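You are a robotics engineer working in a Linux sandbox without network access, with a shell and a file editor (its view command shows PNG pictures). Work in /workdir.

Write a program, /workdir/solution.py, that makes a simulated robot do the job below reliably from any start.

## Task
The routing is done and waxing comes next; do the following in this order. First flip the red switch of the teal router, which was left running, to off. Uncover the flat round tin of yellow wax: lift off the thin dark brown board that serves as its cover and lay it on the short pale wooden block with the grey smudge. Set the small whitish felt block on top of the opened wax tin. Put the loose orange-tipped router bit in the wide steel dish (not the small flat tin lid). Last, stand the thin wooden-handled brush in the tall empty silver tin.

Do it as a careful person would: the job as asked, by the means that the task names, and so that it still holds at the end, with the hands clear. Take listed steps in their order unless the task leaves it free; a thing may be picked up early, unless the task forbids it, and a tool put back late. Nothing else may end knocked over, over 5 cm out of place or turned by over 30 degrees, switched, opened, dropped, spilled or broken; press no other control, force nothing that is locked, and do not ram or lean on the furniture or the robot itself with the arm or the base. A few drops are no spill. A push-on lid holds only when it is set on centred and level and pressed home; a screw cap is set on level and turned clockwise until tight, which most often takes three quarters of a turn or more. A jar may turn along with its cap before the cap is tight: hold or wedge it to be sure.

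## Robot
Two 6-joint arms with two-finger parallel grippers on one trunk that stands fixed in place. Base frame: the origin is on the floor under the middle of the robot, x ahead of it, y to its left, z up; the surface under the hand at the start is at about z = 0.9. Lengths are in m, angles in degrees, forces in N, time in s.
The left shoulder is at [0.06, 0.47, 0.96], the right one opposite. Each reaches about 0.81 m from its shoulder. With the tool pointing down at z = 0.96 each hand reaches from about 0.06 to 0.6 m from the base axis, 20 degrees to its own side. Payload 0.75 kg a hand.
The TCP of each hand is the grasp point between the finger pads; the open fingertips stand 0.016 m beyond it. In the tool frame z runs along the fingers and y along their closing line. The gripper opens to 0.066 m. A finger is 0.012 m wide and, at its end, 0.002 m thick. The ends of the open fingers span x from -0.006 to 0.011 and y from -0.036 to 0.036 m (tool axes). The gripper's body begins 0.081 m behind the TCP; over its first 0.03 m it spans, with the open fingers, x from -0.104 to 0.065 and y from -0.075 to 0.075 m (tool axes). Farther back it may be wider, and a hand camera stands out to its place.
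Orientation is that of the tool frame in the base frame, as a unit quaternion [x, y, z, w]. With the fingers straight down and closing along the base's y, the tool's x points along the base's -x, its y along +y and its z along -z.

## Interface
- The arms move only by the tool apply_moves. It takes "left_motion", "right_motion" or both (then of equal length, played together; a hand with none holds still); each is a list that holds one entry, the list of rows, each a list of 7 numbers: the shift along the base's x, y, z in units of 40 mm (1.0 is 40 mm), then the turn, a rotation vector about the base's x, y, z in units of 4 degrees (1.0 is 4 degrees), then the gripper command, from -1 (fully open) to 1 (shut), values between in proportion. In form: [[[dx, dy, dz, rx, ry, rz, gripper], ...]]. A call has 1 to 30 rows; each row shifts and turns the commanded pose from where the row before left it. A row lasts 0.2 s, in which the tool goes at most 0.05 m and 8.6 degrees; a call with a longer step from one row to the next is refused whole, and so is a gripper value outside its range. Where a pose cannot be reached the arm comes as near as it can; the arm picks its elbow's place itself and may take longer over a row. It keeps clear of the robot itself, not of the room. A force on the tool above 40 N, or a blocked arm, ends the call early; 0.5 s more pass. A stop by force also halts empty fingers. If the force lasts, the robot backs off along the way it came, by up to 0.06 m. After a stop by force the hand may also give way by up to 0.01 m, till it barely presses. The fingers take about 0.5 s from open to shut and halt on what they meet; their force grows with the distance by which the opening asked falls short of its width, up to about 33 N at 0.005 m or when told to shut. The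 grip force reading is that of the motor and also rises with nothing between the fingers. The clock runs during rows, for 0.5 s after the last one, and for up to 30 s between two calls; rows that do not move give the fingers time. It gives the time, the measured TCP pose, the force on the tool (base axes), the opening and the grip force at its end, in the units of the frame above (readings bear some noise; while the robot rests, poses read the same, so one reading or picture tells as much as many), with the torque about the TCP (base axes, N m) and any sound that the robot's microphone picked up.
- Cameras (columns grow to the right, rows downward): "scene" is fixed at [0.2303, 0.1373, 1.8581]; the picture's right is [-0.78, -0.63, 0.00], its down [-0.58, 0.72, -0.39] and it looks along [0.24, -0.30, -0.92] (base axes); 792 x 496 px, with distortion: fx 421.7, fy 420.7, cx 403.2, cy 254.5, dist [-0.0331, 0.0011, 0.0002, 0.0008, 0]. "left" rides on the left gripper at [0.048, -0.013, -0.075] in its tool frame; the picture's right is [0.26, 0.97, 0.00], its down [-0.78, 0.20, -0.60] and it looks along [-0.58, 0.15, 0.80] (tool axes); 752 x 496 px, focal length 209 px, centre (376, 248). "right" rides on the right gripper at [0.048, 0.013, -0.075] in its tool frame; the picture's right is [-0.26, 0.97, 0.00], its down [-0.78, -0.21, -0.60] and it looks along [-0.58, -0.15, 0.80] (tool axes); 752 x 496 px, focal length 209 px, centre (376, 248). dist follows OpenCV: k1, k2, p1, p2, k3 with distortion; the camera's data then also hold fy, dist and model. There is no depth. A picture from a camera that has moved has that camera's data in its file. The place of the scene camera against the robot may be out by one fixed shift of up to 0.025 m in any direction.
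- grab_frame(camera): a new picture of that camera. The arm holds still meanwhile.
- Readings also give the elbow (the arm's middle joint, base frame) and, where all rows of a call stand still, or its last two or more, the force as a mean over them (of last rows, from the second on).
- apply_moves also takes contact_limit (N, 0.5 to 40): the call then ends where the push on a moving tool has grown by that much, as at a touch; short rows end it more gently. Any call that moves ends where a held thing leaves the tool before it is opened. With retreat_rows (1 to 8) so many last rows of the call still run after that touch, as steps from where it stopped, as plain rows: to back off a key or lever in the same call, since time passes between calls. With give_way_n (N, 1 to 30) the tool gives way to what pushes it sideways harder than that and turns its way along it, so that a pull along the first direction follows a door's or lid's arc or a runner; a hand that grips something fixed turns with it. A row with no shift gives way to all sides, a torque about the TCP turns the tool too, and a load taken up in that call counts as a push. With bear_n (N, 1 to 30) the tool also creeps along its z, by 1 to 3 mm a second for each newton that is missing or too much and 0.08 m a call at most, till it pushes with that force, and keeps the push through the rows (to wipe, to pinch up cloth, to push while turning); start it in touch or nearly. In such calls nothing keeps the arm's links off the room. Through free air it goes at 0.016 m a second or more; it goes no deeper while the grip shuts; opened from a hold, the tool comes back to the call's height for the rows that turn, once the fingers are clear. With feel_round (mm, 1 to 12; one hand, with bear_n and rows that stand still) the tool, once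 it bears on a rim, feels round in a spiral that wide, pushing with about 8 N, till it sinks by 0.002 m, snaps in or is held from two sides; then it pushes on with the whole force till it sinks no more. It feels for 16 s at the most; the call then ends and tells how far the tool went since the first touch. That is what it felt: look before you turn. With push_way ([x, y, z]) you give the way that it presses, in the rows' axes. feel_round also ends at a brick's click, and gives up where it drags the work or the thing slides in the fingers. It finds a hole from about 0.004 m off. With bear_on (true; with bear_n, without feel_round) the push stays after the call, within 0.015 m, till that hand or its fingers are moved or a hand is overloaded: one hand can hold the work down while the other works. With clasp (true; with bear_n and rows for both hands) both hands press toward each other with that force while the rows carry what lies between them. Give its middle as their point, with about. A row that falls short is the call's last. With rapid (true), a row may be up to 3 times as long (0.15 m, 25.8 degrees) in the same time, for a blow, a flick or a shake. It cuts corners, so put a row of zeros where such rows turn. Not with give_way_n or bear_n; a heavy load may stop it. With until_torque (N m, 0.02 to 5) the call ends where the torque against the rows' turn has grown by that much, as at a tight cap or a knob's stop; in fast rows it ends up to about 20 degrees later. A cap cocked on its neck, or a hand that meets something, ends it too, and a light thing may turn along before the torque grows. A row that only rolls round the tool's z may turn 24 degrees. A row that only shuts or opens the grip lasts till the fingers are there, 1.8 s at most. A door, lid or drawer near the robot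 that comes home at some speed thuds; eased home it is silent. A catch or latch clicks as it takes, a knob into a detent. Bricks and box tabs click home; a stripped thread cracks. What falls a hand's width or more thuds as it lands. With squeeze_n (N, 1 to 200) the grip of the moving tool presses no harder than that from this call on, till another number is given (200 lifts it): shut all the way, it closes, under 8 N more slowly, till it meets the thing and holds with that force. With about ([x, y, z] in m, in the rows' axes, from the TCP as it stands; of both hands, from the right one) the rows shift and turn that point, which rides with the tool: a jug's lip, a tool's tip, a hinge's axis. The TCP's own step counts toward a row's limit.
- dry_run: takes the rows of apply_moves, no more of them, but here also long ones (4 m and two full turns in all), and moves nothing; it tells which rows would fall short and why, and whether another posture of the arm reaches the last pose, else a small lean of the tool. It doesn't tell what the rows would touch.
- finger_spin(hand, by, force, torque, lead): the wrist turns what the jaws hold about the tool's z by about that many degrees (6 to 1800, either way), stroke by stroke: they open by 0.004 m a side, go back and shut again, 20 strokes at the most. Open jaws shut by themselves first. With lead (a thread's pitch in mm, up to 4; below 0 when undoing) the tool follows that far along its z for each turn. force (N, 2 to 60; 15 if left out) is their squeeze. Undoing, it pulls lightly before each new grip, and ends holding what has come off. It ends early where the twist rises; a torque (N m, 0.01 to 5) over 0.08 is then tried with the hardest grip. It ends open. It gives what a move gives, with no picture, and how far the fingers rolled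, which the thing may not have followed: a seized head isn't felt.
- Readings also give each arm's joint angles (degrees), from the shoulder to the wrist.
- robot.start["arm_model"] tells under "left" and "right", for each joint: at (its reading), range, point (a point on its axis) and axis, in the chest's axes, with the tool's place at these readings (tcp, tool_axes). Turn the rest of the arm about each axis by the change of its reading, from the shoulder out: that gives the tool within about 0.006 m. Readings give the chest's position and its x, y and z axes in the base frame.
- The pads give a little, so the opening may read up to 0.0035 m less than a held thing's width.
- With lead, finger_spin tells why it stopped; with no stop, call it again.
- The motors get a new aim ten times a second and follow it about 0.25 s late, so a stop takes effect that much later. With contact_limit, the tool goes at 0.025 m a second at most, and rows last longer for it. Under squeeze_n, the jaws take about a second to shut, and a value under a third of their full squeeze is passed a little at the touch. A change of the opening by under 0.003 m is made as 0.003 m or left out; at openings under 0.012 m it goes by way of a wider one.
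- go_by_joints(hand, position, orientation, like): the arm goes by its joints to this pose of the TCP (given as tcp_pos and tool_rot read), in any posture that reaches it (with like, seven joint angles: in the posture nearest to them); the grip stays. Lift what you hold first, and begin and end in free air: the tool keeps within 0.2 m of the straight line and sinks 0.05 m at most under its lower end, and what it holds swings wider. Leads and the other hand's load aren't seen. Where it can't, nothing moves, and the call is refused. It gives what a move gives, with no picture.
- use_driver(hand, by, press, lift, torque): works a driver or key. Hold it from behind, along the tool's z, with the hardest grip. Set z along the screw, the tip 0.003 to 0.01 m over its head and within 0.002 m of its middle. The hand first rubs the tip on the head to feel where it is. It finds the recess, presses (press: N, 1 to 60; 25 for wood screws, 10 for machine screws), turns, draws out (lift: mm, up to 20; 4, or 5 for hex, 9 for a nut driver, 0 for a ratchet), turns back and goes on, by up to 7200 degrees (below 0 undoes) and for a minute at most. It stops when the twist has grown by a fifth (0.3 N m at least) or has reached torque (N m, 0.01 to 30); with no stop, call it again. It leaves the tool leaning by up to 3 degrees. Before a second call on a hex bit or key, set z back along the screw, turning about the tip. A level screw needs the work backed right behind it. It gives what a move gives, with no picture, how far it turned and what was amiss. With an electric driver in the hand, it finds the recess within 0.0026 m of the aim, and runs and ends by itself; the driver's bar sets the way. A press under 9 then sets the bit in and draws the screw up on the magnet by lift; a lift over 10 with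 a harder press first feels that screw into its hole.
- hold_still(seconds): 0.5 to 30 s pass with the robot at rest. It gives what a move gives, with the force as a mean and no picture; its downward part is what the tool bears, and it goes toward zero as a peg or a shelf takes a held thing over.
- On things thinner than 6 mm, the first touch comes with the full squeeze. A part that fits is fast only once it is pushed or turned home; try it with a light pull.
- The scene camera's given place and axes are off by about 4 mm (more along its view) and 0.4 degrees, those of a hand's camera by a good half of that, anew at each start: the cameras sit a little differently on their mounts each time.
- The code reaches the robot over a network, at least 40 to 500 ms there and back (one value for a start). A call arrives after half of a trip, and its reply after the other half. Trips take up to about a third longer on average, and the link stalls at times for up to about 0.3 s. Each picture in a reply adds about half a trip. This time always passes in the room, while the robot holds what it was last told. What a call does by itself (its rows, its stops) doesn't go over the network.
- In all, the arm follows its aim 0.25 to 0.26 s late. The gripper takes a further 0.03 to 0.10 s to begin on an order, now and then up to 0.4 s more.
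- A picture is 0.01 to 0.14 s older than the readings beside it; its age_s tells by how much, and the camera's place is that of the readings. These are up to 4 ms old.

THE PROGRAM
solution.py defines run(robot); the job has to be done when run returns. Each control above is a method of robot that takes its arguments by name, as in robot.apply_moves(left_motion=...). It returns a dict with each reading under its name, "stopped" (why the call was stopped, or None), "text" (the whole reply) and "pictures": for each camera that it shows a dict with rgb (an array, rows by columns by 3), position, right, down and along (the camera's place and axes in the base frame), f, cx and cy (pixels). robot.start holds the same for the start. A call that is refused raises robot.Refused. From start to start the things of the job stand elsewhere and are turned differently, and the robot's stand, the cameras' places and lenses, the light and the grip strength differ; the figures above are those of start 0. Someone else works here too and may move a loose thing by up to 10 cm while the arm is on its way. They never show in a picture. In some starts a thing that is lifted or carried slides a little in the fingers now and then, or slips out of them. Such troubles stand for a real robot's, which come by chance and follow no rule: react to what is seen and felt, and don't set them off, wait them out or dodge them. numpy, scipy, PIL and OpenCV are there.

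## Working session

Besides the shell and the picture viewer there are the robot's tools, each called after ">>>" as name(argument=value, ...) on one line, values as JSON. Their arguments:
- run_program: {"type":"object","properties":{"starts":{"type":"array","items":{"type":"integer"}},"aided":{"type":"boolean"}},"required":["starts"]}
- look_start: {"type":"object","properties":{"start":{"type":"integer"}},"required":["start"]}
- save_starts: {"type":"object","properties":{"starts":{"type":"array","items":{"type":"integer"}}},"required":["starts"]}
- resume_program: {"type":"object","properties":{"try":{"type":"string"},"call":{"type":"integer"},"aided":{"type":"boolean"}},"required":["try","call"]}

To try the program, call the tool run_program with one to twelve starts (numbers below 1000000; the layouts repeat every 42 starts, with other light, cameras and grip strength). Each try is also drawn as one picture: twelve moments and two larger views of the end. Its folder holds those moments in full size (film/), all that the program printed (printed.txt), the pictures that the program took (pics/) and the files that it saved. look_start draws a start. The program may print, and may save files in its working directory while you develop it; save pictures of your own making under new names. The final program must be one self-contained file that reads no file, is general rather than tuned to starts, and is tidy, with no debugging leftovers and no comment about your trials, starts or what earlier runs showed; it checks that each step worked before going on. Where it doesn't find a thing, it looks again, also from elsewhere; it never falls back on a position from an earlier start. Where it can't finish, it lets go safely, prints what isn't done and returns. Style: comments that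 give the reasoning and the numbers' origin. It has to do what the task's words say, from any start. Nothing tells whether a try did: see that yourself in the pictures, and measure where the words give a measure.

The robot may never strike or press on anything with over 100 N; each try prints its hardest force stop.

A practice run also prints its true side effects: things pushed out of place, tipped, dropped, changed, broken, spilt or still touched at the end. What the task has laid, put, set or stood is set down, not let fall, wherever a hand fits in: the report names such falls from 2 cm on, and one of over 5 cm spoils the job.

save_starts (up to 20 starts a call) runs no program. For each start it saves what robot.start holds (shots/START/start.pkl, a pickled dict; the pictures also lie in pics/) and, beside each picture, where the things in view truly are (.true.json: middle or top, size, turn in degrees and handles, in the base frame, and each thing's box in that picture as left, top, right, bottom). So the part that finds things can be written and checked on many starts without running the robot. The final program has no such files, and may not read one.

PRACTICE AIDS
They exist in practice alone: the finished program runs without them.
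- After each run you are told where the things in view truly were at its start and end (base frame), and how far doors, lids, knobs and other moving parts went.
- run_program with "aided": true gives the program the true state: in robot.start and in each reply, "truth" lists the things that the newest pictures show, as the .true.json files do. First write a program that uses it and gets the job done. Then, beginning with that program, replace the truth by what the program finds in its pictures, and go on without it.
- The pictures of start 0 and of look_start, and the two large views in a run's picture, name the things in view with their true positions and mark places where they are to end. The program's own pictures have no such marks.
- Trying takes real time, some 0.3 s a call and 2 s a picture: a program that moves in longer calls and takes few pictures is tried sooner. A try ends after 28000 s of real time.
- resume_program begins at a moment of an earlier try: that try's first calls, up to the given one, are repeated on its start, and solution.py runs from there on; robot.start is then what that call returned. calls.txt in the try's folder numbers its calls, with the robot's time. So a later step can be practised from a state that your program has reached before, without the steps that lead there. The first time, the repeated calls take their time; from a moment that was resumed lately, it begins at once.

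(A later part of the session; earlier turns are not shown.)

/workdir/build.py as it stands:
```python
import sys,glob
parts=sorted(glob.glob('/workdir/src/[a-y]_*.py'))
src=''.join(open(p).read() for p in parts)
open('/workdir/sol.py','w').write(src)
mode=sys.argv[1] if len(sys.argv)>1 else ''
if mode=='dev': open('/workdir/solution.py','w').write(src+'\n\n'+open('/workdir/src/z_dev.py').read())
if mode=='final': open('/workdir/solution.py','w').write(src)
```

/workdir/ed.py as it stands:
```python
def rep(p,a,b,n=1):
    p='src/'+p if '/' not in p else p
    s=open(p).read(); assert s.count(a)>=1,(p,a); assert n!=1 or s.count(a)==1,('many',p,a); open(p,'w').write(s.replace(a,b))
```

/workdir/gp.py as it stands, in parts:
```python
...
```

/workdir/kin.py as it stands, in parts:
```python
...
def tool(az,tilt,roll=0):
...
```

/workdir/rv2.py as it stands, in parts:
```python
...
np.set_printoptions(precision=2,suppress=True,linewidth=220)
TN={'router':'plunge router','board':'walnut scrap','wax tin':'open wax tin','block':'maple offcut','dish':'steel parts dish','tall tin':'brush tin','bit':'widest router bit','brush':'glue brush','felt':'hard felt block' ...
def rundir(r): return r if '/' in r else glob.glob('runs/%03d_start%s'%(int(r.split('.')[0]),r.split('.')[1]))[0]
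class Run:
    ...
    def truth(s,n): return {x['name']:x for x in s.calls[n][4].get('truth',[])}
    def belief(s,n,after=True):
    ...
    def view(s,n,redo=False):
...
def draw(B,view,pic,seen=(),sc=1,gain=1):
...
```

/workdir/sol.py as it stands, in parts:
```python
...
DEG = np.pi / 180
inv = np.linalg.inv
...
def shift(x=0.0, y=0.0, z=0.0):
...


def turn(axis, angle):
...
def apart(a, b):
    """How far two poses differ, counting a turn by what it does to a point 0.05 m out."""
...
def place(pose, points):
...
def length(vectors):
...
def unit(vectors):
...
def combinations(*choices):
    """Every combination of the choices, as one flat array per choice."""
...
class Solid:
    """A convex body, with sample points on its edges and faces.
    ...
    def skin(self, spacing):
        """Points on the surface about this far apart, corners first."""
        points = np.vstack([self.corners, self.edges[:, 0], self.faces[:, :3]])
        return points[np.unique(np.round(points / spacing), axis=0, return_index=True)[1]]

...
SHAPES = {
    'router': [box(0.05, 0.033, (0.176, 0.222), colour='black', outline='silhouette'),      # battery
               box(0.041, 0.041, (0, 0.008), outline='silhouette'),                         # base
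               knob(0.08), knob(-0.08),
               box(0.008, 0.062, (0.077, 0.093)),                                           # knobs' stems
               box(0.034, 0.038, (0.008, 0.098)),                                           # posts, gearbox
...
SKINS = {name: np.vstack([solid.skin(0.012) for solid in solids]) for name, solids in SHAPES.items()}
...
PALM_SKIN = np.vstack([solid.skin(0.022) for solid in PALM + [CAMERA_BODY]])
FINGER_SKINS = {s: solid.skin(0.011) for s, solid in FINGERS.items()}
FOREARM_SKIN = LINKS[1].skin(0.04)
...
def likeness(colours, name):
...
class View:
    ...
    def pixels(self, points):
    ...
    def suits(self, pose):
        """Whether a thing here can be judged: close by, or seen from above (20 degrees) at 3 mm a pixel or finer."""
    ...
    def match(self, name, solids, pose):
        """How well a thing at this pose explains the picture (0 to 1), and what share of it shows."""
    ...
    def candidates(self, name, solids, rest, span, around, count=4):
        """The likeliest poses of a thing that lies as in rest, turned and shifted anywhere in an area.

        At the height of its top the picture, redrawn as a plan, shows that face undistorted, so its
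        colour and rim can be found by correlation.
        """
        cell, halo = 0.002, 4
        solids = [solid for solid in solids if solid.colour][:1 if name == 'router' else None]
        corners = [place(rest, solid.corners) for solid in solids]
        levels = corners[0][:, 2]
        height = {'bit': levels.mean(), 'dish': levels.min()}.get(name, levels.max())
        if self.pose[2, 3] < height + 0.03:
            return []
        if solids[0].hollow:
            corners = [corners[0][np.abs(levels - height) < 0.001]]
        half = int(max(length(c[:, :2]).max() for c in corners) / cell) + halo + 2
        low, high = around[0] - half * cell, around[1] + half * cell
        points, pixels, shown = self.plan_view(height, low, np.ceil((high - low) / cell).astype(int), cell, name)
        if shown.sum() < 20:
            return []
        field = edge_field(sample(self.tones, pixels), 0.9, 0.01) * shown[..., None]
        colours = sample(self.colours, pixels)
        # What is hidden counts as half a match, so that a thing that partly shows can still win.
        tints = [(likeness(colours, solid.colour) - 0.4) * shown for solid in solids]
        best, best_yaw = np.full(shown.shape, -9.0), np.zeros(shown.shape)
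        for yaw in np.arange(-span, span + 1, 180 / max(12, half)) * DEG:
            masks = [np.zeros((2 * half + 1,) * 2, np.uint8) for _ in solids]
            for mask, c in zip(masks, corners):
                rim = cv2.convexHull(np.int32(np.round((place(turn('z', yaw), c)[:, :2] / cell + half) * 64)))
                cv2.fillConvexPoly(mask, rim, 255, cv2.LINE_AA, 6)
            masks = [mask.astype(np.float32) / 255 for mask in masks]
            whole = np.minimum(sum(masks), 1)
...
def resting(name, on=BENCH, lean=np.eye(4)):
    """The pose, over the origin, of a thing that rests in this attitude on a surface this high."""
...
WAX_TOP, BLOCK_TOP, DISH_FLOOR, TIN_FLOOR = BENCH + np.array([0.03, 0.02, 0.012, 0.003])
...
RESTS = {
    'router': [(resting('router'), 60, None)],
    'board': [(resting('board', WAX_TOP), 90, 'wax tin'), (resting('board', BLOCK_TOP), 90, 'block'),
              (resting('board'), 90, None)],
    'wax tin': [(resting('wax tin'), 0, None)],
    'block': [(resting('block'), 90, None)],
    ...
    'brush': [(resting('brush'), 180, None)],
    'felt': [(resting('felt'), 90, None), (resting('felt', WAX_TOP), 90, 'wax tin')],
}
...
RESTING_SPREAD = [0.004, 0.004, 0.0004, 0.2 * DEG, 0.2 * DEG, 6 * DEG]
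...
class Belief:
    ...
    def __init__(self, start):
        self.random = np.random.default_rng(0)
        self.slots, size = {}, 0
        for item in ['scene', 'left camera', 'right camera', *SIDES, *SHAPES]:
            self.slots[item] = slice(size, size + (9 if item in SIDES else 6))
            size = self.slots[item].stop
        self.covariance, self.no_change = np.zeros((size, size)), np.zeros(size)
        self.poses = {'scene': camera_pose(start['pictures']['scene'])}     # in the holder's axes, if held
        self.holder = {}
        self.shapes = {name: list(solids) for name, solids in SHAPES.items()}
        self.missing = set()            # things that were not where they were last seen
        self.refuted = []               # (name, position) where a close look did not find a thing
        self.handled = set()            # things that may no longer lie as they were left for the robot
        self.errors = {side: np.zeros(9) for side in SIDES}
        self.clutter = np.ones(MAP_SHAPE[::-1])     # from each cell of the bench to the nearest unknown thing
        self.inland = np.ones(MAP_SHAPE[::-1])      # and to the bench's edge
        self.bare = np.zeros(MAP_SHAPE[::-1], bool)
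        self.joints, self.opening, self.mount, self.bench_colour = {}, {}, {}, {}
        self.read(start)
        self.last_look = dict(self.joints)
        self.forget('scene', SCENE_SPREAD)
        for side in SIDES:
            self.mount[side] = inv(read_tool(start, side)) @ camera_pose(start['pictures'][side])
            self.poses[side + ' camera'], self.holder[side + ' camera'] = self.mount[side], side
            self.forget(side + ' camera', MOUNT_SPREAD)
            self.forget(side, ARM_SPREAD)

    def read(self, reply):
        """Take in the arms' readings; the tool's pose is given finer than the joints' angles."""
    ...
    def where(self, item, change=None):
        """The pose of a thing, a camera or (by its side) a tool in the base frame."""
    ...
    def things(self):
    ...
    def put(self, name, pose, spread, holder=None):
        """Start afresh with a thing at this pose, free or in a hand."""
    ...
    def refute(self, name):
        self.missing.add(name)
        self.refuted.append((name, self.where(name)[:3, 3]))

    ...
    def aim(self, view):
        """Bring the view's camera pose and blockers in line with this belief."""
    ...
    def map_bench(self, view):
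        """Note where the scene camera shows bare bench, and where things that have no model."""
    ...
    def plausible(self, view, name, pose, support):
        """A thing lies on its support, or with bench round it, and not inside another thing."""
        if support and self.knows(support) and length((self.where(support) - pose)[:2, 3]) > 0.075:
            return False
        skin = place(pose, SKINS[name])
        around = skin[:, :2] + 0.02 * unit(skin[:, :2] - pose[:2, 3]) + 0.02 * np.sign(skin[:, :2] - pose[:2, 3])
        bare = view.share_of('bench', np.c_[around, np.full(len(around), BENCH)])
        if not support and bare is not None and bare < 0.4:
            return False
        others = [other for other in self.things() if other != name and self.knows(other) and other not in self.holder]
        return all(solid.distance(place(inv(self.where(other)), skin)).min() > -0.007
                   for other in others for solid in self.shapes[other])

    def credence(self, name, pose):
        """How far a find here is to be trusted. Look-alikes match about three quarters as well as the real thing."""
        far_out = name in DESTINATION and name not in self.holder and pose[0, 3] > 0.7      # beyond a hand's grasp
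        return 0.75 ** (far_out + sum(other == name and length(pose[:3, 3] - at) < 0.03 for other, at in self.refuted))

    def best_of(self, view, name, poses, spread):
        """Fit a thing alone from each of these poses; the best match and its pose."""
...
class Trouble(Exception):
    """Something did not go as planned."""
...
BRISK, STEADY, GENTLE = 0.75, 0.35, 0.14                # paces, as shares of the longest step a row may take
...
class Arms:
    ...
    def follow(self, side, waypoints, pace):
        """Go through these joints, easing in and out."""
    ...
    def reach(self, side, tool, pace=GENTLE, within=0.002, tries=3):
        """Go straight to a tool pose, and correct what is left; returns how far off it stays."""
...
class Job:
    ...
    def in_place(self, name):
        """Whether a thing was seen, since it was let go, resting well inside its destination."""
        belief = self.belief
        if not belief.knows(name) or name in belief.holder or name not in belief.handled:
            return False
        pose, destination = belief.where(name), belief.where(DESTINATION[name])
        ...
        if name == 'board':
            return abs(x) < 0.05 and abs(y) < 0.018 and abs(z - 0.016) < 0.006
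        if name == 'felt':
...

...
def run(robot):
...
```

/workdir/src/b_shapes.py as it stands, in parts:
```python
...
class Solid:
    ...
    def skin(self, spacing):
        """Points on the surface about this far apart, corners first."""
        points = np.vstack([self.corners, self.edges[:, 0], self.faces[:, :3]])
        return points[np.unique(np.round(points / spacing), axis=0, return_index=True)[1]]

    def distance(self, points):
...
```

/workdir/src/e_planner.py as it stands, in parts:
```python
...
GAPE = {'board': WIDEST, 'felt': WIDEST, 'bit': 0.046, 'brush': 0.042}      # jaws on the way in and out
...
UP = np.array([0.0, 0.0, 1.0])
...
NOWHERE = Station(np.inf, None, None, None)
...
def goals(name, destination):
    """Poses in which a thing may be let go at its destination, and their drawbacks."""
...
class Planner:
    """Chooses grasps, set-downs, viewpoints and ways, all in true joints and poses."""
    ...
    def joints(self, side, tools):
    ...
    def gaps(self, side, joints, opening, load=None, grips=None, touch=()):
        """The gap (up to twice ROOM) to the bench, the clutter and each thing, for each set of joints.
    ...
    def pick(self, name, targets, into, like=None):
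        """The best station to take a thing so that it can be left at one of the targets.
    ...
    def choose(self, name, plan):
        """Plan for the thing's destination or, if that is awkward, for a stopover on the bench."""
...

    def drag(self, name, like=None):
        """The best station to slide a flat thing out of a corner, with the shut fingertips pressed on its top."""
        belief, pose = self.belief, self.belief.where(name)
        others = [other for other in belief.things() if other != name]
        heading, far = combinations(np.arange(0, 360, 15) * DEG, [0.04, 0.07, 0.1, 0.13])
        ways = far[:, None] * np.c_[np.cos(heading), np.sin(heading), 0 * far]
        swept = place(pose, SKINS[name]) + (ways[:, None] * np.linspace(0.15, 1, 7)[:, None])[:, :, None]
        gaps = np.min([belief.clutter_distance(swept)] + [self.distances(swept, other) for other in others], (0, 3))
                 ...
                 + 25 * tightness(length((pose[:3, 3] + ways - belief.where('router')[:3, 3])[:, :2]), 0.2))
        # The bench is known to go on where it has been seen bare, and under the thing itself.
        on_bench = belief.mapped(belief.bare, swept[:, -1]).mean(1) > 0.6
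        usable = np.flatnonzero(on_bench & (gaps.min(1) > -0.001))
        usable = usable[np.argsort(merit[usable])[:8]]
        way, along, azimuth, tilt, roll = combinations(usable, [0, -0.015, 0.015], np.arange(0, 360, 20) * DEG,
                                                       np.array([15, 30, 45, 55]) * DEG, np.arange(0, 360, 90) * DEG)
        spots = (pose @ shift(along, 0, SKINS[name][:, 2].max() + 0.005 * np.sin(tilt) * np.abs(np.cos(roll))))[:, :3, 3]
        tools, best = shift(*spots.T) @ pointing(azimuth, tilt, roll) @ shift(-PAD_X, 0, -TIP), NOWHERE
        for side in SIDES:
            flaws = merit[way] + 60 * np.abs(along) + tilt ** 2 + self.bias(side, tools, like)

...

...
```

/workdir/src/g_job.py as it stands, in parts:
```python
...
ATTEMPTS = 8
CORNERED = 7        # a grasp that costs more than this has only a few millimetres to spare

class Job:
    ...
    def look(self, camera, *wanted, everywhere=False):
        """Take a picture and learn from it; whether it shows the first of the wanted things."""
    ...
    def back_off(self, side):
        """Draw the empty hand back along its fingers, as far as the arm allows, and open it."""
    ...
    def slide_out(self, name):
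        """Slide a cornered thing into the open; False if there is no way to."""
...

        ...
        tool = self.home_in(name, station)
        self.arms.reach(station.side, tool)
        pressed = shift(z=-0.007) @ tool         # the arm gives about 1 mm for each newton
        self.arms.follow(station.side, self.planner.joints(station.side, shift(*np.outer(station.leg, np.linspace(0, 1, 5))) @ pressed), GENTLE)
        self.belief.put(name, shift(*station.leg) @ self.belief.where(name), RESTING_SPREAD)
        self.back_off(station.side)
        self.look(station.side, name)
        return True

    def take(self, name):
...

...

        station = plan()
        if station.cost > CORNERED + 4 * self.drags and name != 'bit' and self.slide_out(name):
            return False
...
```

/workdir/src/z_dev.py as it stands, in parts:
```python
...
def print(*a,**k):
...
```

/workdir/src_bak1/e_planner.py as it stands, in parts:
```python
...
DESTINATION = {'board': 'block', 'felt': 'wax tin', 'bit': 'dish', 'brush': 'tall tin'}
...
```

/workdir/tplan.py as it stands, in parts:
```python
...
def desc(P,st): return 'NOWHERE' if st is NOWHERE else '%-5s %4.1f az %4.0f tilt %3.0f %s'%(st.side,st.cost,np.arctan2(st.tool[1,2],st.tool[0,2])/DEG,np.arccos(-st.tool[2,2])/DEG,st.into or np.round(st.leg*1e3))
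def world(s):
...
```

View /workdir/v/a.png

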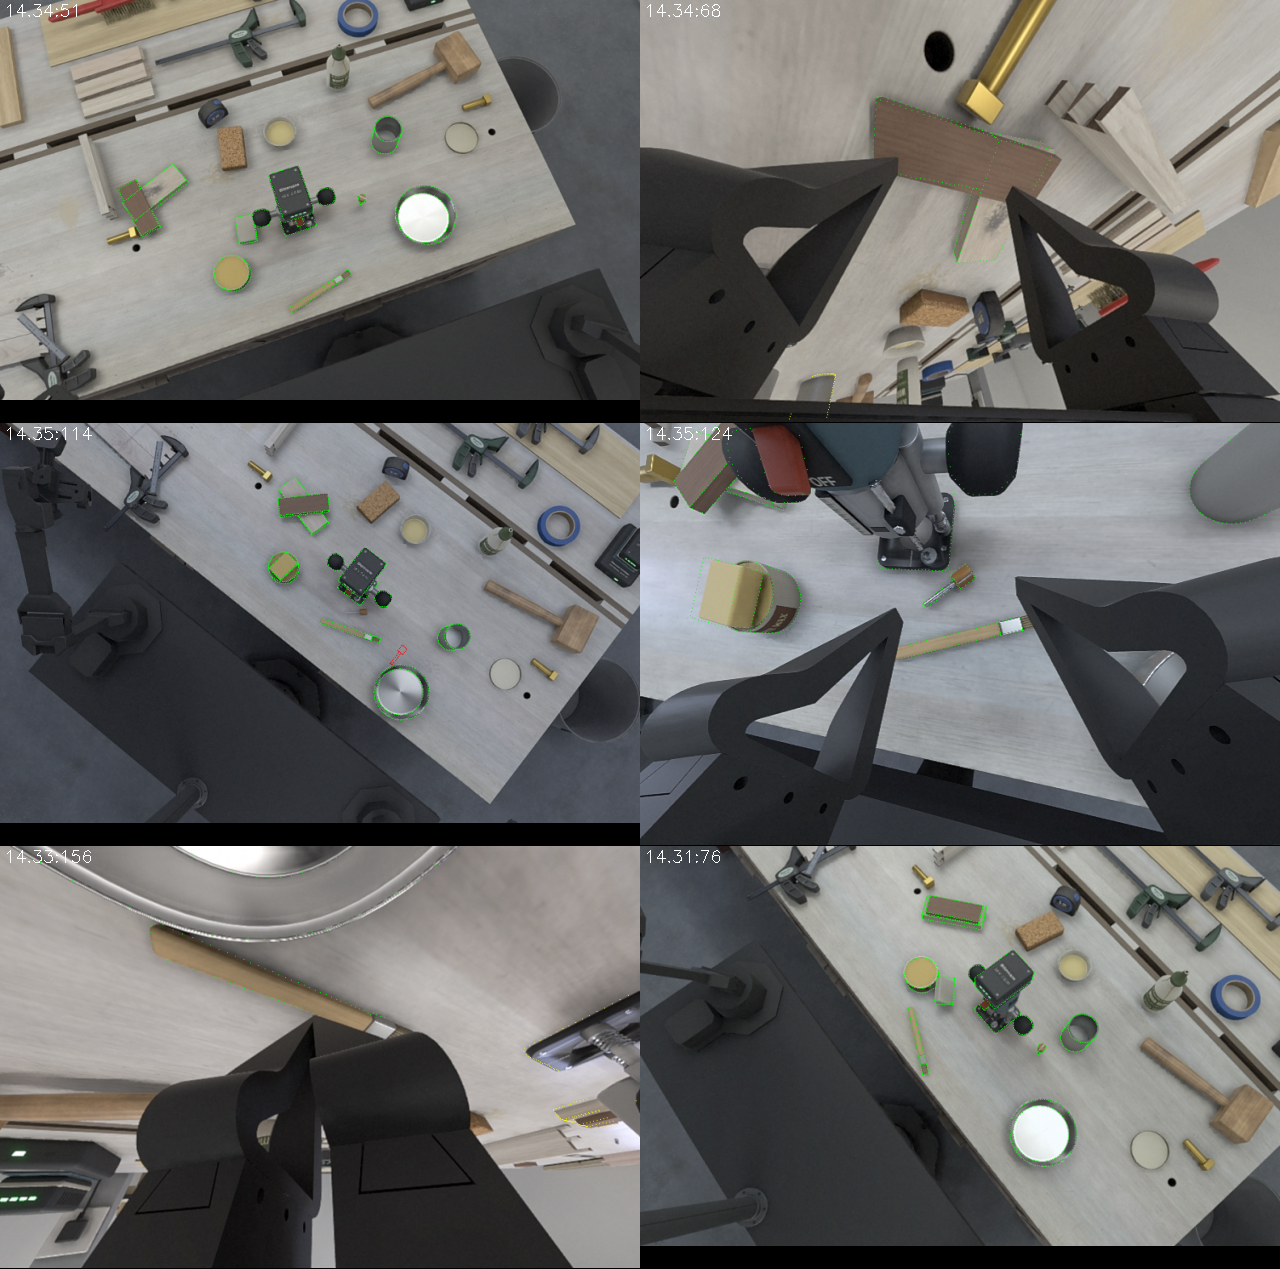

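```bash
cd /workdir; export OMP_NUM_THREADS=1; ./dd 14.33 147 156 brush; python3 gp.py 14.33 155 160 right; python3 - <<'E'
import sys; sys.path.insert(0,'/workdir')
from rv2 import *
R=Run('14.33')
for n in (153,156):
    if n in R.obs: print(R.belief(n).where('brush').round(3).tolist())
R=Run('14.35')
for n in (121,124,127,135):
    B=R.belief(n); print(n,B.where('bit')[:3,2:].round(3).T.tolist(), B.where('brush')[:3,[0,3]].round(3).T.tolist())
E
python3 rv2.py 14.35:121,124,135 crop bit
```

```text
150 t297 look scene 2.2s brush 0.77/1.0 mv126 e[ 4 -2 0]
150 pick brush right cost 8.5 az -19 tilt 17 q [ 30 37 63 -14 69 115] into tall tin leg [ 0 0 62] 1.0s
150 pick brush right cost 5.7 az 89 tilt 24 q [ 17 40 61 24 73 102] into bench leg [ 0 0 62] 0.5s
150 drag right cost 2.3 az 40 tilt 15 q [ 21 33 71 5 62 -21] into None leg [-18 68 0] 0.4s
152 t306 look right 0.2s brush 0.74/0.8 mv0 e[ 4 -2 0]
152 drag right cost 1.9 az 40 tilt 15 q [ 21 33 71 5 62 -21] into None leg [-18 68 0] 0.1s
153 shut 0.0
155 reach x2 miss 1.8 [1.5 0.5 0.4]
156 t310 look right 0.1s brush 0.76/0.6 mv0 e[ 4 -2 0]
155 apply tip [ 569. -262.  931.] F [-20.4, -7.0, -3.6] q [ 21.  30.  70.   4.  66. -24.] {}
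157 apply tip [ 575. -258.  910.] F [10.8, 3.2, 18.0] q [ 22.  31.  71.   4.  61. -24.] {'bench': 9, 'dish': 15, 'brush': 1}
158 apply tip [ 576. -257.  910.] F [-19.0, -7.8, 9.5] q [ 22.  32.  71.   4.  62. -24.] {'bench': 9, 'brush': 1}
159 apply tip [ 576. -257.  910.] F [-0.3, -1.9, 23.6] q [ 22.  32.  71.   4.  62. -24.] {'bench': 8, 'brush': 1}
160 apply tip [ 578. -257.  911.] F [-2.4, -1.0, -1.1] q [ 22.  32.  71.   4.  61. -24.] {'bench': 9, 'brush': 2}
[[0.023, -1.0, 0.0, 0.574], [1.0, 0.023, -0.0, -0.258], [0.0, 0.0, 1.0, 0.904], [0.0, 0.0, 0.0, 1.0]]
121 [[0.0, -0.001, 1.0], [0.497, -0.063, 0.93]] [[0.329, -0.944, 0.001], [0.438, -0.067, 0.904]]
124 [[0.66, -0.751, -0.0], [0.489, -0.047, 0.909]] [[0.329, -0.944, 0.001], [0.438, -0.067, 0.904]]
127 [[0.0, -0.001, 1.0], [0.497, -0.063, 0.93]] [[0.328, -0.945, 0.001], [0.438, -0.066, 0.904]]
135 [[-0.853, -0.522, -0.001], [0.52, -0.051, 0.909]] [[0.325, -0.946, 0.001], [0.438, -0.066, 0.905]]
```

View /workdir/v/a.png

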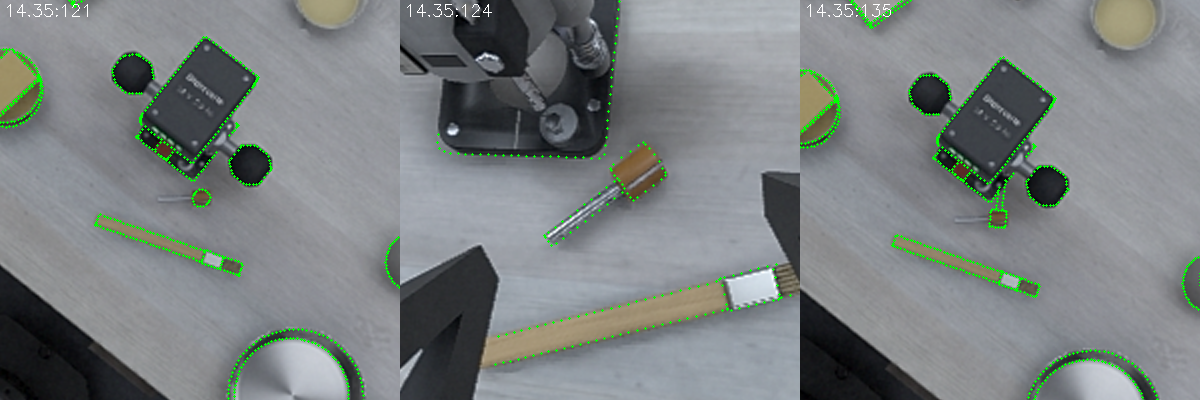

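```bash
cd /workdir; export OMP_NUM_THREADS=1; python3 - <<'E'
import sys; sys.path.insert(0,'/workdir')
from rv2 import *
ims=[]
R=Run('14.35'); pose=R.belief(124).where('bit')
L=[('14.35',124),('14.35',129),('14.35',133)]
for r in('14.30','14.33','14.36','13.24'):
    Q=Run(r); c=[n for n,e in Q.obs.items() if e[2]!='scene' and e[4][:1]==('bit',) and 'bit' in e[6] and 'bit' not in e[7]['holder'] and abs(Q.belief(n).where('bit')[2,2])<.5]
    L+=[(r,n) for n in c[:2]]
for r,n in L[:10]:
    B,v,p,seen=Run(r).view(n); q=B.where('bit')
    if r=='14.35': q=B.best_of(v,'bit',[pose],RESTING_SPREAD)[1]; B.put('bit',q,RESTING_SPREAD); B.aim(v)
    c=v.pixels(q[None,:3,3])[0]; sc=3; im=draw(B,v,p,['bit'],sc,1.3); c=np.clip(c*sc,120,v.size*sc-120).astype(int); im=im[c[1]-120:c[1]+120,c[0]-120:c[0]+120].copy()
    m=v.match('bit',B.shapes['bit'],q)[0]; e=v.match('bit',[Solid(s.corners,None,s.outline) for s in B.shapes['bit']],q)[0]/.5**.5
    cv2.putText(im,f'{r}:{n} m{m:.2f} e{e:.2f}',(2,14),0,.5,(0,0,255),1); ims.append(im)
while len(ims)%5: ims.append(ims[0]*0)
cv2.imwrite('v/a.png',np.vstack([np.hstack(ims[i:i+5]) for i in range(0,len(ims),5)])); print('ok')
E
```

```text
ok
```

View /workdir/v/a.png

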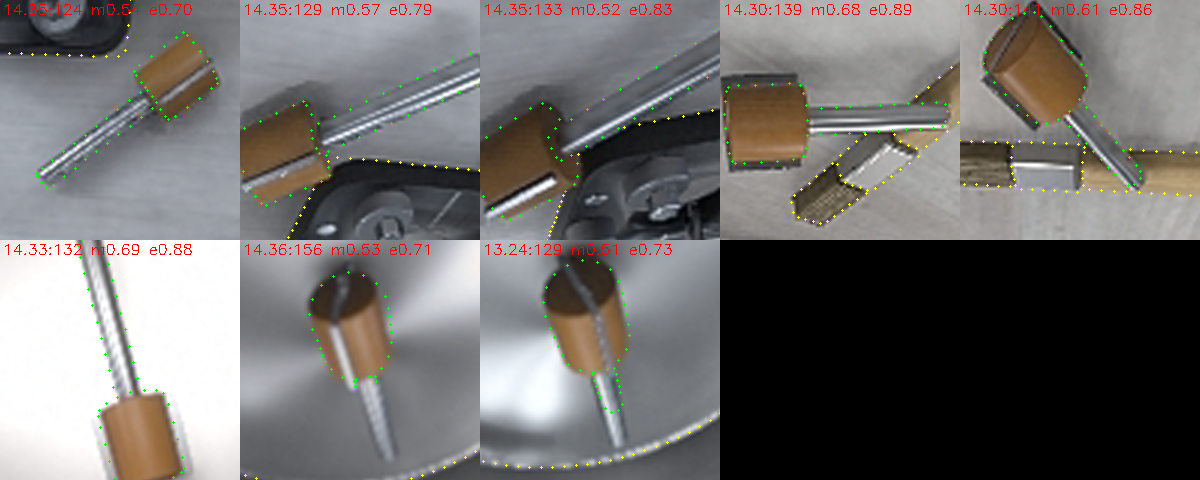

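```bash
cd /workdir; export OMP_NUM_THREADS=1; python3 -c "
from sol import *
print({n:(len(s),s[:,2].max().round(4)) for n,s in SKINS.items()},len(PALM_SKIN),len(FINGER_SKINS[1]),len(FOREARM_SKIN))"
python3 - <<'E'
from ed import rep
rep('b_shapes.py','np.unique(np.round(points / spacing), axis=0','np.unique(np.floor(points / spacing), axis=0')
rep('c_seeing.py','''        solids = [solid for solid in solids if solid.colour][:1 if name == 'router' else None]''','''        solids = [solid for solid in solids if solid.outline][:1 if name == 'router' else None]''')
rep('c_seeing.py','''        tints = [(likeness(colours, solid.colour) - 0.4) * shown for solid in solids]''','''        tints = [(likeness(colours, solid.colour) - 0.4) * shown for solid in solids if solid.colour]''')
rep('d_belief.py','''    'felt': [(resting('felt'), 90, None), (resting('felt', WAX_TOP), 90, 'wax tin')],''','''    'felt': [(resting('felt'), 90, None), (resting('felt', WAX_TOP), 90, 'wax tin'),
             (resting('felt', lean=turn('x', 90 * DEG)), 90, None), (resting('felt', lean=turn('y', 90 * DEG)), 90, None)],''')
rep('d_belief.py','''length((self.where(support) - pose)[:2, 3]) > 0.075:''','''length((self.where(support) - pose)[:2, 3]) > 0.085:''')
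rep('d_belief.py','''        return 0.75 ** (far_out + sum(other == name and length(pose[:3, 3] - at) < 0.03 for other, at in self.refuted))''','''        # From above, the head alone of a bit that has fallen over is as good as the whole of one that stands.
        balanced = name == 'bit' and name in self.handled and name not in self.holder and abs(pose[2, 2]) > 0.7
        refuted = sum(other == name and apart(pose, at) < 0.03 for other, at in self.refuted)
        return 0.75 ** (far_out + balanced + refuted)''')
rep('d_belief.py','''        self.refuted.append((name, self.where(name)[:3, 3]))''','''        self.refuted.append((name, self.where(name)))''')
rep('d_belief.py','''# (name, position) where a close look''','''# (name, pose) where a close look''')
rep('g_job.py','''abs(x) < 0.05 and abs(y) < 0.018''','''abs(x) < 0.065 and abs(y) < 0.02''')
E
python3 build.py dev;  python3 -c "
from sol import *
print({n:(len(s),s[:,2].max().round(4)) for n,s in SKINS.items()},len(PALM_SKIN),len(FINGER_SKINS[1]),len(FOREARM_SKIN))
for s in FINGER_SKINS.values(): print(s[s[:,2]>0].round(4).tolist())"
```

```text
{'router': (1069, np.float64(0.222)), 'board': (87, np.float64(-0.006)), 'wax tin': (126, np.float64(0.015)), 'block': (186, np.float64(0.01)), 'dish': (572, np.float64(0.021)), 'tall tin': (242, np.float64(0.0425)), 'bit': (22, np.float64(0.03)), 'brush': (51, np.float64(-0.0035)), 'felt': (90, np.float64(0.01))} 178 114 82
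{'router': (958, np.float64(0.222)), 'board': (144, np.float64(0.006)), 'wax tin': (160, np.float64(0.015)), 'block': (168, np.float64(0.01)), 'dish': (548, np.float64(0.021)), 'tall tin': (192, np.float64(0.0425)), 'bit': (28, np.float64(0.03)), 'brush': (72, np.float64(0.004)), 'felt': (48, np.float64(0.01))} 240 105 38
[[-0.0058, -0.0041, 0.0108], [-0.004, -0.002, 0.016], [-0.006, 0.0, 0.0102], [-0.004, 0.0, 0.016], [0.0107, -0.0042, 0.0105], [0.009, -0.002, 0.016], [0.0108, 0.0, 0.0102], [0.009, 0.0, 0.016], [0.0118, -0.0056, 0.0068], [0.0119, 0.0, 0.0063]]
[[-0.0091, -0.0, 0.0013], [-0.0053, -0.0, 0.0123], [-0.006, 0.0, 0.0102], [-0.004, 0.0, 0.016], [0.0101, -0.0, 0.0123], [0.0108, 0.0, 0.0102], [0.009, 0.0, 0.016], [0.0134, -0.0, 0.0013], [0.0119, 0.0, 0.0063]]
```

```bash
cd /workdir; export OMP_NUM_THREADS=1; python3 - <<'E'
from ed import rep
rep('b_shapes.py','''        """Points on the surface about this far apart, corners first."""
        points = np.vstack([self.corners, self.edges[:, 0], self.faces[:, :3]])
        return points[np.unique(np.floor(points / spacing), axis=0, return_index=True)[1]]
''','''        """The corners, and further points on the surface about this far apart."""
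        points = np.vstack([self.corners, self.edges[:, 0], self.faces[:, :3]])
        firsts = np.unique(np.floor(points / spacing + 1e-3), axis=0, return_index=True)[1]
        return points[np.union1d(firsts, range(len(self.corners)))]
''')
rep('e_planner.py','''    def drag(self, name, like=None):
        """The best station to slide a flat thing out of a corner, with the shut fingertips pressed on its top."""
''','''    def cornered(self, name, station):
        """Whether there is no grasp, or one that leaves the hand only some 3 mm to spare."""
        if station is NOWHERE:
            return True
        hand = self.joints(station.side, station.tool @ shift(z=-np.array([0, 0.015, 0.04])))
        touch = ('bench', name, 'wax tin' if name == 'board' else None)
        return self.gaps(station.side, hand, GAPE[name], touch=touch).min() < 0.004

    def drag(self, name, like=None):
        """The best station to slide a thing out of a corner, with the shut fingertips pressed on its top."""
''')
E
python3 build.py dev; cat > t3.py <<'E'
from tplan import *
for s in range(40):
    B=world(s); P=Planner(B)
    for n in DESTINATION:
        t=time.time(); st=P.choose(n,lambda tg,into:P.pick(n,tg,into)); t=time.time()-t
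        if st is NOWHERE: print(s,n,'NOWHERE')
        else:
            g=P.gaps(st.side,P.joints(st.side,st.tool@shift(z=-np.array([0,.015,.04]))),GAPE[n],touch=('bench',n,'wax tin' if n=='board' else None)); 
            names=['bench','clutter']+B.things(); k=g.min(0).argmin()
            if st.cost>4.5 or g.min()<.007 or st.into=='bench': print(s,n,desc(P,st),'gap %.1f'%(g.min()*1e3),names[k],'%.1fs'%t,flush=True)
        B.put(n,goals(n,B.where(DESTINATION[n]))[0][0],RESTING_SPREAD)
E
python3 t3.py 2>/dev/null
```

```text
0 felt NOWHERE
3 felt left   8.4 az  -73 tilt  33 wax tin gap 8.1 router 3.5s
13 bit right  6.7 az    6 tilt  72 dish gap 4.9 tall tin 0.8s
17 felt left   5.8 az  -16 tilt  41 wax tin gap 12.0 wax tin 2.1s
18 brush right  1.0 az   28 tilt  32 bench gap 14.8 brush 1.7s
19 brush right  1.9 az   70 tilt  24 bench gap 15.3 brush 2.4s
21 brush left   1.1 az  -69 tilt  24 bench gap 15.3 brush 1.2s
22 felt right 12.0 az   25 tilt  49 wax tin gap 5.1 router 2.9s
23 brush right  4.8 az   44 tilt  17 tall tin gap 19.5 brush 1.4s
26 felt left   8.2 az  -67 tilt  41 wax tin gap 3.5 router 3.9s
30 felt left   8.3 az  -80 tilt  32 wax tin gap 8.1 wax tin 1.9s
30 brush left   2.1 az    5 tilt  32 bench gap 14.8 brush 1.2s
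34 felt left   6.1 az   -8 tilt  41 wax tin gap 10.8 wax tin 2.8s
36 felt left   6.6 az   14 tilt  26 wax tin gap 15.7 felt 2.6s
38 felt left   8.7 az  -77 tilt  41 wax tin gap 9.0 router 2.2s
```

```bash
cd /workdir; export OMP_NUM_THREADS=1; python3 - <<'E'
from ed import rep
import re
s=open('src/e_planner.py').read()
a=s.index('    def cornered(self'); b=s.index('    def drag(self')
open('src/e_planner.py','w').write(s[:a]+s[b:])
rep('e_planner.py','''        belief, pose = self.belief, self.belief.where(name)
        others = [other for other in belief.things() if other != name]
        heading, far''','''        belief, pose = self.belief, self.belief.where(name)
        others = [other for other in belief.things() if other != name]
        top = place(pose, SHAPES[name][0].corners)
        top = np.r_[top[:, :2].mean(0), top[:, 2].max()]
        heading, far''')
rep('e_planner.py','''        # The bench is known to go on where it has been seen bare, and under the thing itself.
''','''        if name == 'felt' and abs(pose[2, 2]) < 0.7:        # fallen on its edge: drawn broadside, it tips over
            merit += 8 * (1 - np.abs(unit(ways) @ pose[:3, 2]))
        # The bench is known to go on where it has been seen bare, and under the thing itself.
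''')
rep('e_planner.py','''        way, along, azimuth, tilt, roll = combinations(usable, [0, -0.015, 0.015], np.arange(0, 360, 20) * DEG,
                                                       np.array([15, 30, 45, 55]) * DEG, np.arange(0, 360, 90) * DEG)
        spots = (pose @ shift(along, 0, SKINS[name][:, 2].max() + 0.005 * np.sin(tilt) * np.abs(np.cos(roll))))[:, :3, 3]
''','''        way, along, azimuth, tilt, roll = combinations(usable, np.array([0, -0.45, 0.45]) * SKINS[name][:, 0].max(),
                                                       np.arange(0, 360, 20) * DEG, np.array([15, 30, 45, 55]) * DEG,
                                                       np.arange(0, 360, 90) * DEG)
        spots = top + np.outer(along, pose[:3, 0] * [1, 1, 0]) + np.outer(0.005 * np.sin(tilt) * np.abs(np.cos(roll)), UP)
''')
rep('e_planner.py','''flaws = merit[way] + 60 * np.abs(along) + tilt ** 2''','''flaws = merit[way] + (along != 0) + tilt ** 2''')
rep('g_job.py','''        if station.cost > CORNERED + 4 * self.drags and name != 'bit' and self.slide_out(name):''','''        cornered = station is NOWHERE or name == 'felt' and station.cost > CORNERED + 4 * self.drags
        if cornered and self.slide_out(name):''')
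rep('g_job.py','''CORNERED = 7        # a grasp that costs more than this has only a few millimetres to spare''','''CORNERED = 7        # a grasp that costs more has only millimetres to spare: the felt, which slides well, is drawn out first''')
rep('g_job.py','''        pressed = shift(z=-0.007) @ tool         # the arm gives about 1 mm for each newton
        self.arms.follow(station.side, self.planner.joints(station.side, shift(*np.outer(station.leg, np.linspace(0, 1, 5))) @ pressed), GENTLE)
        self.belief.put(name, shift(*station.leg) @ self.belief.where(name), RESTING_SPREAD)
        self.back_off(station.side)
        self.look(station.side, name)
        return True
''','''        # The arm gives about 1 mm for each newton, so this presses with 7 N. It lets up again at the end.
        way = np.outer([0, 0.25, 0.5, 0.75, 1, 1], station.leg) - np.outer([1, 1, 1, 1, 1, 0], 0.007 * UP)
        self.belief.handled.add(name)
        self.arms.follow(station.side, self.planner.joints(station.side, shift(*way.T) @ tool), GENTLE)
        self.belief.put(name, shift(*station.leg) @ self.belief.where(name), RESTING_SPREAD)
        self.back_off(station.side)
        if not self.look(station.side, name):
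            self.belief.missing.add(name)
        return True
''')
rep('g_job.py','''        self.arms.reach(station.side, tool)
        # The arm gives''','''        if self.arms.reach(station.side, tool) > 0.007:
            raise Trouble('the fingertips did not get on to the %s' % name)
        # The arm gives''')
E
python3 build.py dev; cat > t1.py <<'E'
from rv2 import *
from tplan import desc
for r,ns,n in(('14.31',(76,78,80,82),'felt'),('14.35',(121,124,129,133),'bit'),('14.34',(51,),'board'),('14.33',(150,),'brush')):
  R=Run(r)
  for k in ns:
    if k not in R.obs: continue
    e=list(R.obs[k]); e[3]['refuted']=[]; e[7]['refuted']=[]
    t=time.time(); B,v,p,seen=R.view(k,True); t=time.time()-t
    sc=max(j for j in R.obs if j<=k and R.obs[j][2]=='scene'); R.obs[sc][7]['refuted']=[]; C,w,_,_=R.view(sc); C.map_bench(w); B.bare,B.inland,B.clutter=C.bare,C.inland,C.clutter
    P=Planner(B); q=B.where(n)
    st=P.choose(n,lambda tg,into:P.pick(n,tg,into))
    print(r,k,e[2],n in seen,'%.2f'%v.match(n,B.shapes[n],q)[0],q[:3,3].round(3).tolist(),'up',q[2,:3].round(1),'%.1fs'%t,desc(P,st),'|',desc(P,P.drag(n)))
E
python3 t1.py
```

```text
14.31 76 scene True 0.61 [0.369, 0.098, 0.923] up [-0.  1. -0.] 1.4s NOWHERE | left   2.3 az  -60 tilt  15 [-61.  35.   0.]
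14.31 78 left False 0.16 [0.485, 0.121, 0.91] up [-0.  0.  1.] 0.8s left   4.5 az   38 tilt  40 wax tin | left   3.5 az  -20 tilt  15 [87. 50.  0.]
14.31 80 scene True 0.61 [0.369, 0.098, 0.923] up [-0.  1. -0.] 1.4s NOWHERE | left   2.3 az  -60 tilt  15 [-61.  35.   0.]
14.31 82 left False 0.24 [0.465, 0.097, 0.91] up [0. 0. 1.] 0.9s left   2.4 az    3 tilt  12 wax tin | left   2.3 az  -20 tilt  30 [ -65. -113.    0.]
14.35 121 scene True 0.76 [0.497, -0.063, 0.93] up [-0.  0.  1.] 2.5s right  1.3 az   32 tilt  40 dish | right  1.1 az   80 tilt  30 [  -0. -130.    0.]
14.35 124 right True 0.47 [0.487, -0.049, 0.909] up [-1.  0. -0.] 0.9s NOWHERE | right  3.1 az   40 tilt  30 [  65. -113.    0.]
14.35 129 right False 0.01 [0.497, -0.063, 0.93] up [0. 0. 1.] 0.8s right  1.3 az   33 tilt  40 dish | right  1.1 az   80 tilt  30 [  -0. -130.    0.]
14.35 133 right False 0.03 [0.497, -0.063, 0.93] up [-0.  0.  1.] 0.7s right  1.3 az   32 tilt  40 dish | right  1.1 az   80 tilt  30 [  -0. -130.    0.]
14.34 51 scene True 0.87 [0.692, 0.474, 0.926] up [0. 0. 1.] 1.2s left   7.0 az   11 tilt  24 block | left   4.4 az    0 tilt  30 [-113.  -65.    0.]
14.33 150 scene True 0.77 [0.574, -0.258, 0.904] up [-0.  0.  1.] 1.9s right  4.6 az   89 tilt  24 bench | right  3.5 az   20 tilt  15 [ 50. -87.   0.]
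```

```bash
cd /workdir; export OMP_NUM_THREADS=1; cat > cd.py <<'E'
"""cd.py run.start:n name : candidates and their matches"""
from rv2 import *
for a in sys.argv[1].split('+'):
    r,n=a.split(':'); n=int(n); name=sys.argv[2]; R=Run(r); R.obs[n][7]['refuted']=[]; B,v,p,seen=R.view(n); B.missing.add(name); B.aim(v)
    area=B.where(name)[:2,3]+[[-.14],[.14]]; print(a,R.truth(n).get(TN[name],{}).get('centre'))
    for i,(rest,span,sup) in enumerate(RESTS[name]):
        for q in v.candidates(name,B.shapes[name],rest,span,area):
            m,f=B.best_of(v,name,[q],RESTING_SPREAD); f=q if f is None else f
            print(' ',i,f[:2,3].round(3).tolist(),'yaw %.0f'%(np.arctan2(*(f@inv(rest))[[1,0],0])/DEG),'suits',v.suits(q),'plaus',B.plausible(v,name,q,sup),'m %.2f'%m,'raw %.2f/%.1f'%v.match(name,B.shapes[name],f))
E
python3 cd.py 14.35:121+14.35:129 bit; python3 cd.py 14.31:76+14.31:78 felt; python3 rv2.py 14.31:76,78,82 crop felt
```

```text
14.35:121 None
  0 [0.497, -0.063] yaw 1 suits True plaus True m 0.57 raw 0.76/1.0
  0 [0.459, -0.135] yaw -0 suits True plaus True m 0.20 raw 0.27/1.0
  0 [0.41, 0.003] yaw 0 suits True plaus True m 0.20 raw 0.27/1.0
  0 [0.445, -0.095] yaw -1 suits True plaus True m 0.18 raw 0.24/1.0
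  1 [0.516, -0.077] yaw 136 suits True plaus False m 0.42 raw 0.42/1.0
  1 [0.438, -0.079] yaw -69 suits True plaus False m 0.23 raw 0.23/1.0
  1 [0.421, -0.013] yaw 112 suits True plaus False m 0.23 raw 0.23/1.0
  1 [0.503, -0.041] yaw -93 suits True plaus False m 0.37 raw 0.37/1.0
  2 [0.501, -0.063] yaw 1 suits True plaus False m 0.40 raw 0.53/1.0
  2 [0.461, -0.135] yaw 1 suits True plaus False m 0.12 raw 0.16/1.0
  2 [0.408, 0.009] yaw -0 suits True plaus False m 0.16 raw 0.22/1.0
  2 [0.447, -0.095] yaw 0 suits True plaus False m 0.11 raw 0.15/1.0
  3 [0.503, -0.063] yaw 1 suits True plaus True m 0.40 raw 0.53/1.0
  3 [0.464, -0.137] yaw 1 suits True plaus True m 0.09 raw 0.12/0.9
  3 [0.408, 0.01] yaw 0 suits True plaus True m 0.17 raw 0.22/0.9
  3 [0.448, -0.096] yaw 0 suits True plaus True m 0.13 raw 0.17/0.9
  4 [0.517, -0.077] yaw 136 suits True plaus True m 0.42 raw 0.42/1.0
  4 [0.439, -0.079] yaw -68 suits True plaus True m 0.24 raw 0.24/1.0
  4 [0.422, -0.012] yaw 113 suits True plaus True m 0.24 raw 0.24/0.9
  4 [0.505, -0.04] yaw -93 suits True plaus True m 0.37 raw 0.37/1.0
14.35:129 None
  0 [0.454, -0.087] yaw 0 suits True plaus True m 0.06 raw 0.08/0.8
  0 [0.479, -0.053] yaw 0 suits True plaus True m 0.01 raw 0.02/1.0
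  0 [0.413, 0.06] yaw -0 suits True plaus True m 0.07 raw 0.09/1.0
  0 [0.608, -0.076] yaw 1 suits True plaus True m 0.01 raw 0.01/0.7
  1 [0.484, -0.049] yaw -89 suits True plaus False m 0.36 raw 0.36/1.0
  1 [0.508, -0.065] yaw -161 suits True plaus False m 0.30 raw 0.30/1.0
  1 [0.493, -0.021] yaw 92 suits True plaus False m 0.03 raw 0.03/1.0
  1 [0.488, -0.092] yaw 101 suits True plaus False m 0.24 raw 0.24/1.0
  2 [0.484, -0.073] yaw -0 suits True plaus False m 0.20 raw 0.27/1.0
  2 [0.45, -0.137] yaw -1 suits True plaus False m 0.04 raw 0.05/0.9
  2 [0.437, -0.102] yaw 0 suits True plaus False m 0.06 raw 0.08/0.8
  2 [0.527, -0.017] yaw 0 suits True plaus False m 0.00 raw 0.00/0.0
  3 [0.501, -0.066] yaw 1 suits True plaus True m 0.22 raw 0.30/1.0
  3 [0.463, -0.139] yaw -0 suits True plaus True m 0.02 raw 0.03/0.9
  3 [0.446, -0.099] yaw 0 suits True plaus True m 0.05 raw 0.07/0.8
  3 [0.525, -0.021] yaw 0 suits True plaus False m 0.00 raw 0.00/0.0
  4 [0.499, -0.043] yaw -85 suits True plaus True m 0.40 raw 0.40/1.0
  4 [0.485, -0.049] yaw -47 suits True plaus True m 0.39 raw 0.39/1.0
  4 [0.521, -0.06] yaw -164 suits True plaus True m 0.31 raw 0.31/1.0
  4 [0.534, -0.054] yaw -174 suits True plaus True m 0.26 raw 0.26/1.0
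14.31:76 [0.474, 0.115, 0.923]
  0 [0.484, 0.121] yaw 49 suits True plaus True m 0.51 raw 0.51/1.0
  0 [0.464, 0.097] yaw 51 suits True plaus True m 0.43 raw 0.43/1.0
  0 [0.477, 0.008] yaw -91 suits True plaus True m 0.31 raw 0.31/1.0
  0 [0.477, 0.022] yaw 90 suits True plaus True m 0.30 raw 0.30/1.0
  1 [0.478, 0.111] yaw 49 suits True plaus False m 0.52 raw 0.52/1.0
  1 [0.472, 0.177] yaw 75 suits True plaus True m 0.32 raw 0.32/1.0
  1 [0.459, 0.088] yaw 51 suits True plaus False m 0.43 raw 0.43/1.0
  1 [0.471, -0.001] yaw -91 suits True plaus False m 0.31 raw 0.31/1.0
  2 [0.345, 0.045] yaw 65 suits True plaus True m 0.58 raw 0.58/1.0
  2 [0.369, 0.098] yaw 66 suits True plaus True m 0.61 raw 0.61/1.0
  2 [0.339, 0.026] yaw 71 suits True plaus True m 0.56 raw 0.56/1.0
  2 [0.471, 0.121] yaw 52 suits True plaus True m 0.28 raw 0.28/1.0
  3 [0.465, 0.102] yaw -49 suits True plaus True m 0.25 raw 0.25/1.0
  3 [0.346, 0.029] yaw -42 suits True plaus True m 0.47 raw 0.47/1.0
  3 [0.373, 0.099] yaw -16 suits True plaus True m 0.55 raw 0.55/0.9
  3 [0.486, 0.12] yaw 42 suits True plaus True m 0.44 raw 0.44/1.0
14.31:78 [0.474, 0.115, 0.923]
  0 [0.391, 0.086] yaw 68 suits True plaus True m 0.19 raw 0.19/0.7
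  0 [0.361, 0.098] yaw 70 suits True plaus True m 0.40 raw 0.40/0.6
  0 [0.499, 0.123] yaw -91 suits True plaus True m 0.20 raw 0.20/0.9
  0 [0.564, 0.163] yaw -29 suits True plaus True m 0.28 raw 0.28/1.0
  1 [0.473, 0.103] yaw 47 suits True plaus False m 0.31 raw 0.31/1.0
  1 [0.522, 0.146] yaw -55 suits True plaus True m 0.18 raw 0.18/1.0
  1 [0.507, 0.164] yaw -50 suits True plaus True m 0.14 raw 0.14/1.0
  1 [0.489, 0.092] yaw 66 suits True plaus False m 0.34 raw 0.34/0.8
  2 [0.473, 0.121] yaw 53 suits True plaus True m 0.27 raw 0.27/1.0
  2 [0.343, 0.213] yaw -90 suits True plaus True m 0.19 raw 0.19/1.0
  2 [0.526, 0.26] yaw 54 suits False plaus True m 0.22 raw 0.22/0.7
  2 [0.346, 0.176] yaw -88 suits True plaus True m 0.10 raw 0.10/1.0
  3 [0.586, 0.147] yaw 4 suits False plaus True m 0.25 raw 0.25/1.0
  3 [0.612, 0.193] yaw -51 suits False plaus True m 0.19 raw 0.19/1.0
  3 [0.426, 0.101] yaw -32 suits True plaus True m 0.28 raw 0.28/1.0
  3 [0.521, 0.142] yaw 41 suits True plaus True m 0.34 raw 0.34/1.0
```

```bash
cd /workdir; export OMP_NUM_THREADS=1; python3 - <<'E'
import sys; sys.path.insert(0,'/workdir')
from rv2 import *
ims=[]; R=Run('14.31')
for n in (76,78,82):
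    R.obs[n][7]['refuted']=[]; B,v,p,seen=R.view(n); T=R.truth(n); x=T['hard felt block']; off=B.where('wax tin')[:3,3]-T['open wax tin']['centre']
    q=shift(*(np.array(x['centre'])+off*[1,1,0]))@turn('z',x['yaw']*DEG)@turn('x',90*DEG); m,q=B.best_of(v,'felt',[q],RESTING_SPREAD); print(x,m,q[:3,3]*1e3)
    B.put('felt',q,RESTING_SPREAD); B.aim(v); sc=4 if n==76 else 2
    c=v.pixels(q[None,:3,3])[0]; im=draw(B,v,p,['felt'],sc,1.3); c=np.clip(c*sc,200,v.size*sc-200).astype(int); ims.append(im[c[1]-200:c[1]+200,c[0]-200:c[0]+200].copy())
cv2.imwrite('v/a.png',np.hstack(ims)); print('ok')
E
```

```text
{'name': 'hard felt block', 'centre': [0.474, 0.115, 0.923], 'size': [0.065, 0.045, 0.02], 'yaw': 48.0, 'tilt': 44, 'foot_top_z': [0.9, 0.946]} 0.27165823286774426 [475.51 114.24 923.  ]
{'name': 'hard felt block', 'centre': [0.474, 0.115, 0.923], 'size': [0.065, 0.045, 0.02], 'yaw': 48.0, 'tilt': 44, 'foot_top_z': [0.9, 0.946]} 0.2778997716938008 [478.89 115.68 923.01]
{'name': 'hard felt block', 'centre': [0.474, 0.115, 0.923], 'size': [0.065, 0.045, 0.02], 'yaw': 48.0, 'tilt': 44, 'foot_top_z': [0.9, 0.946]} 0.2647845507058923 [478.22 114.99 922.97]
ok
```

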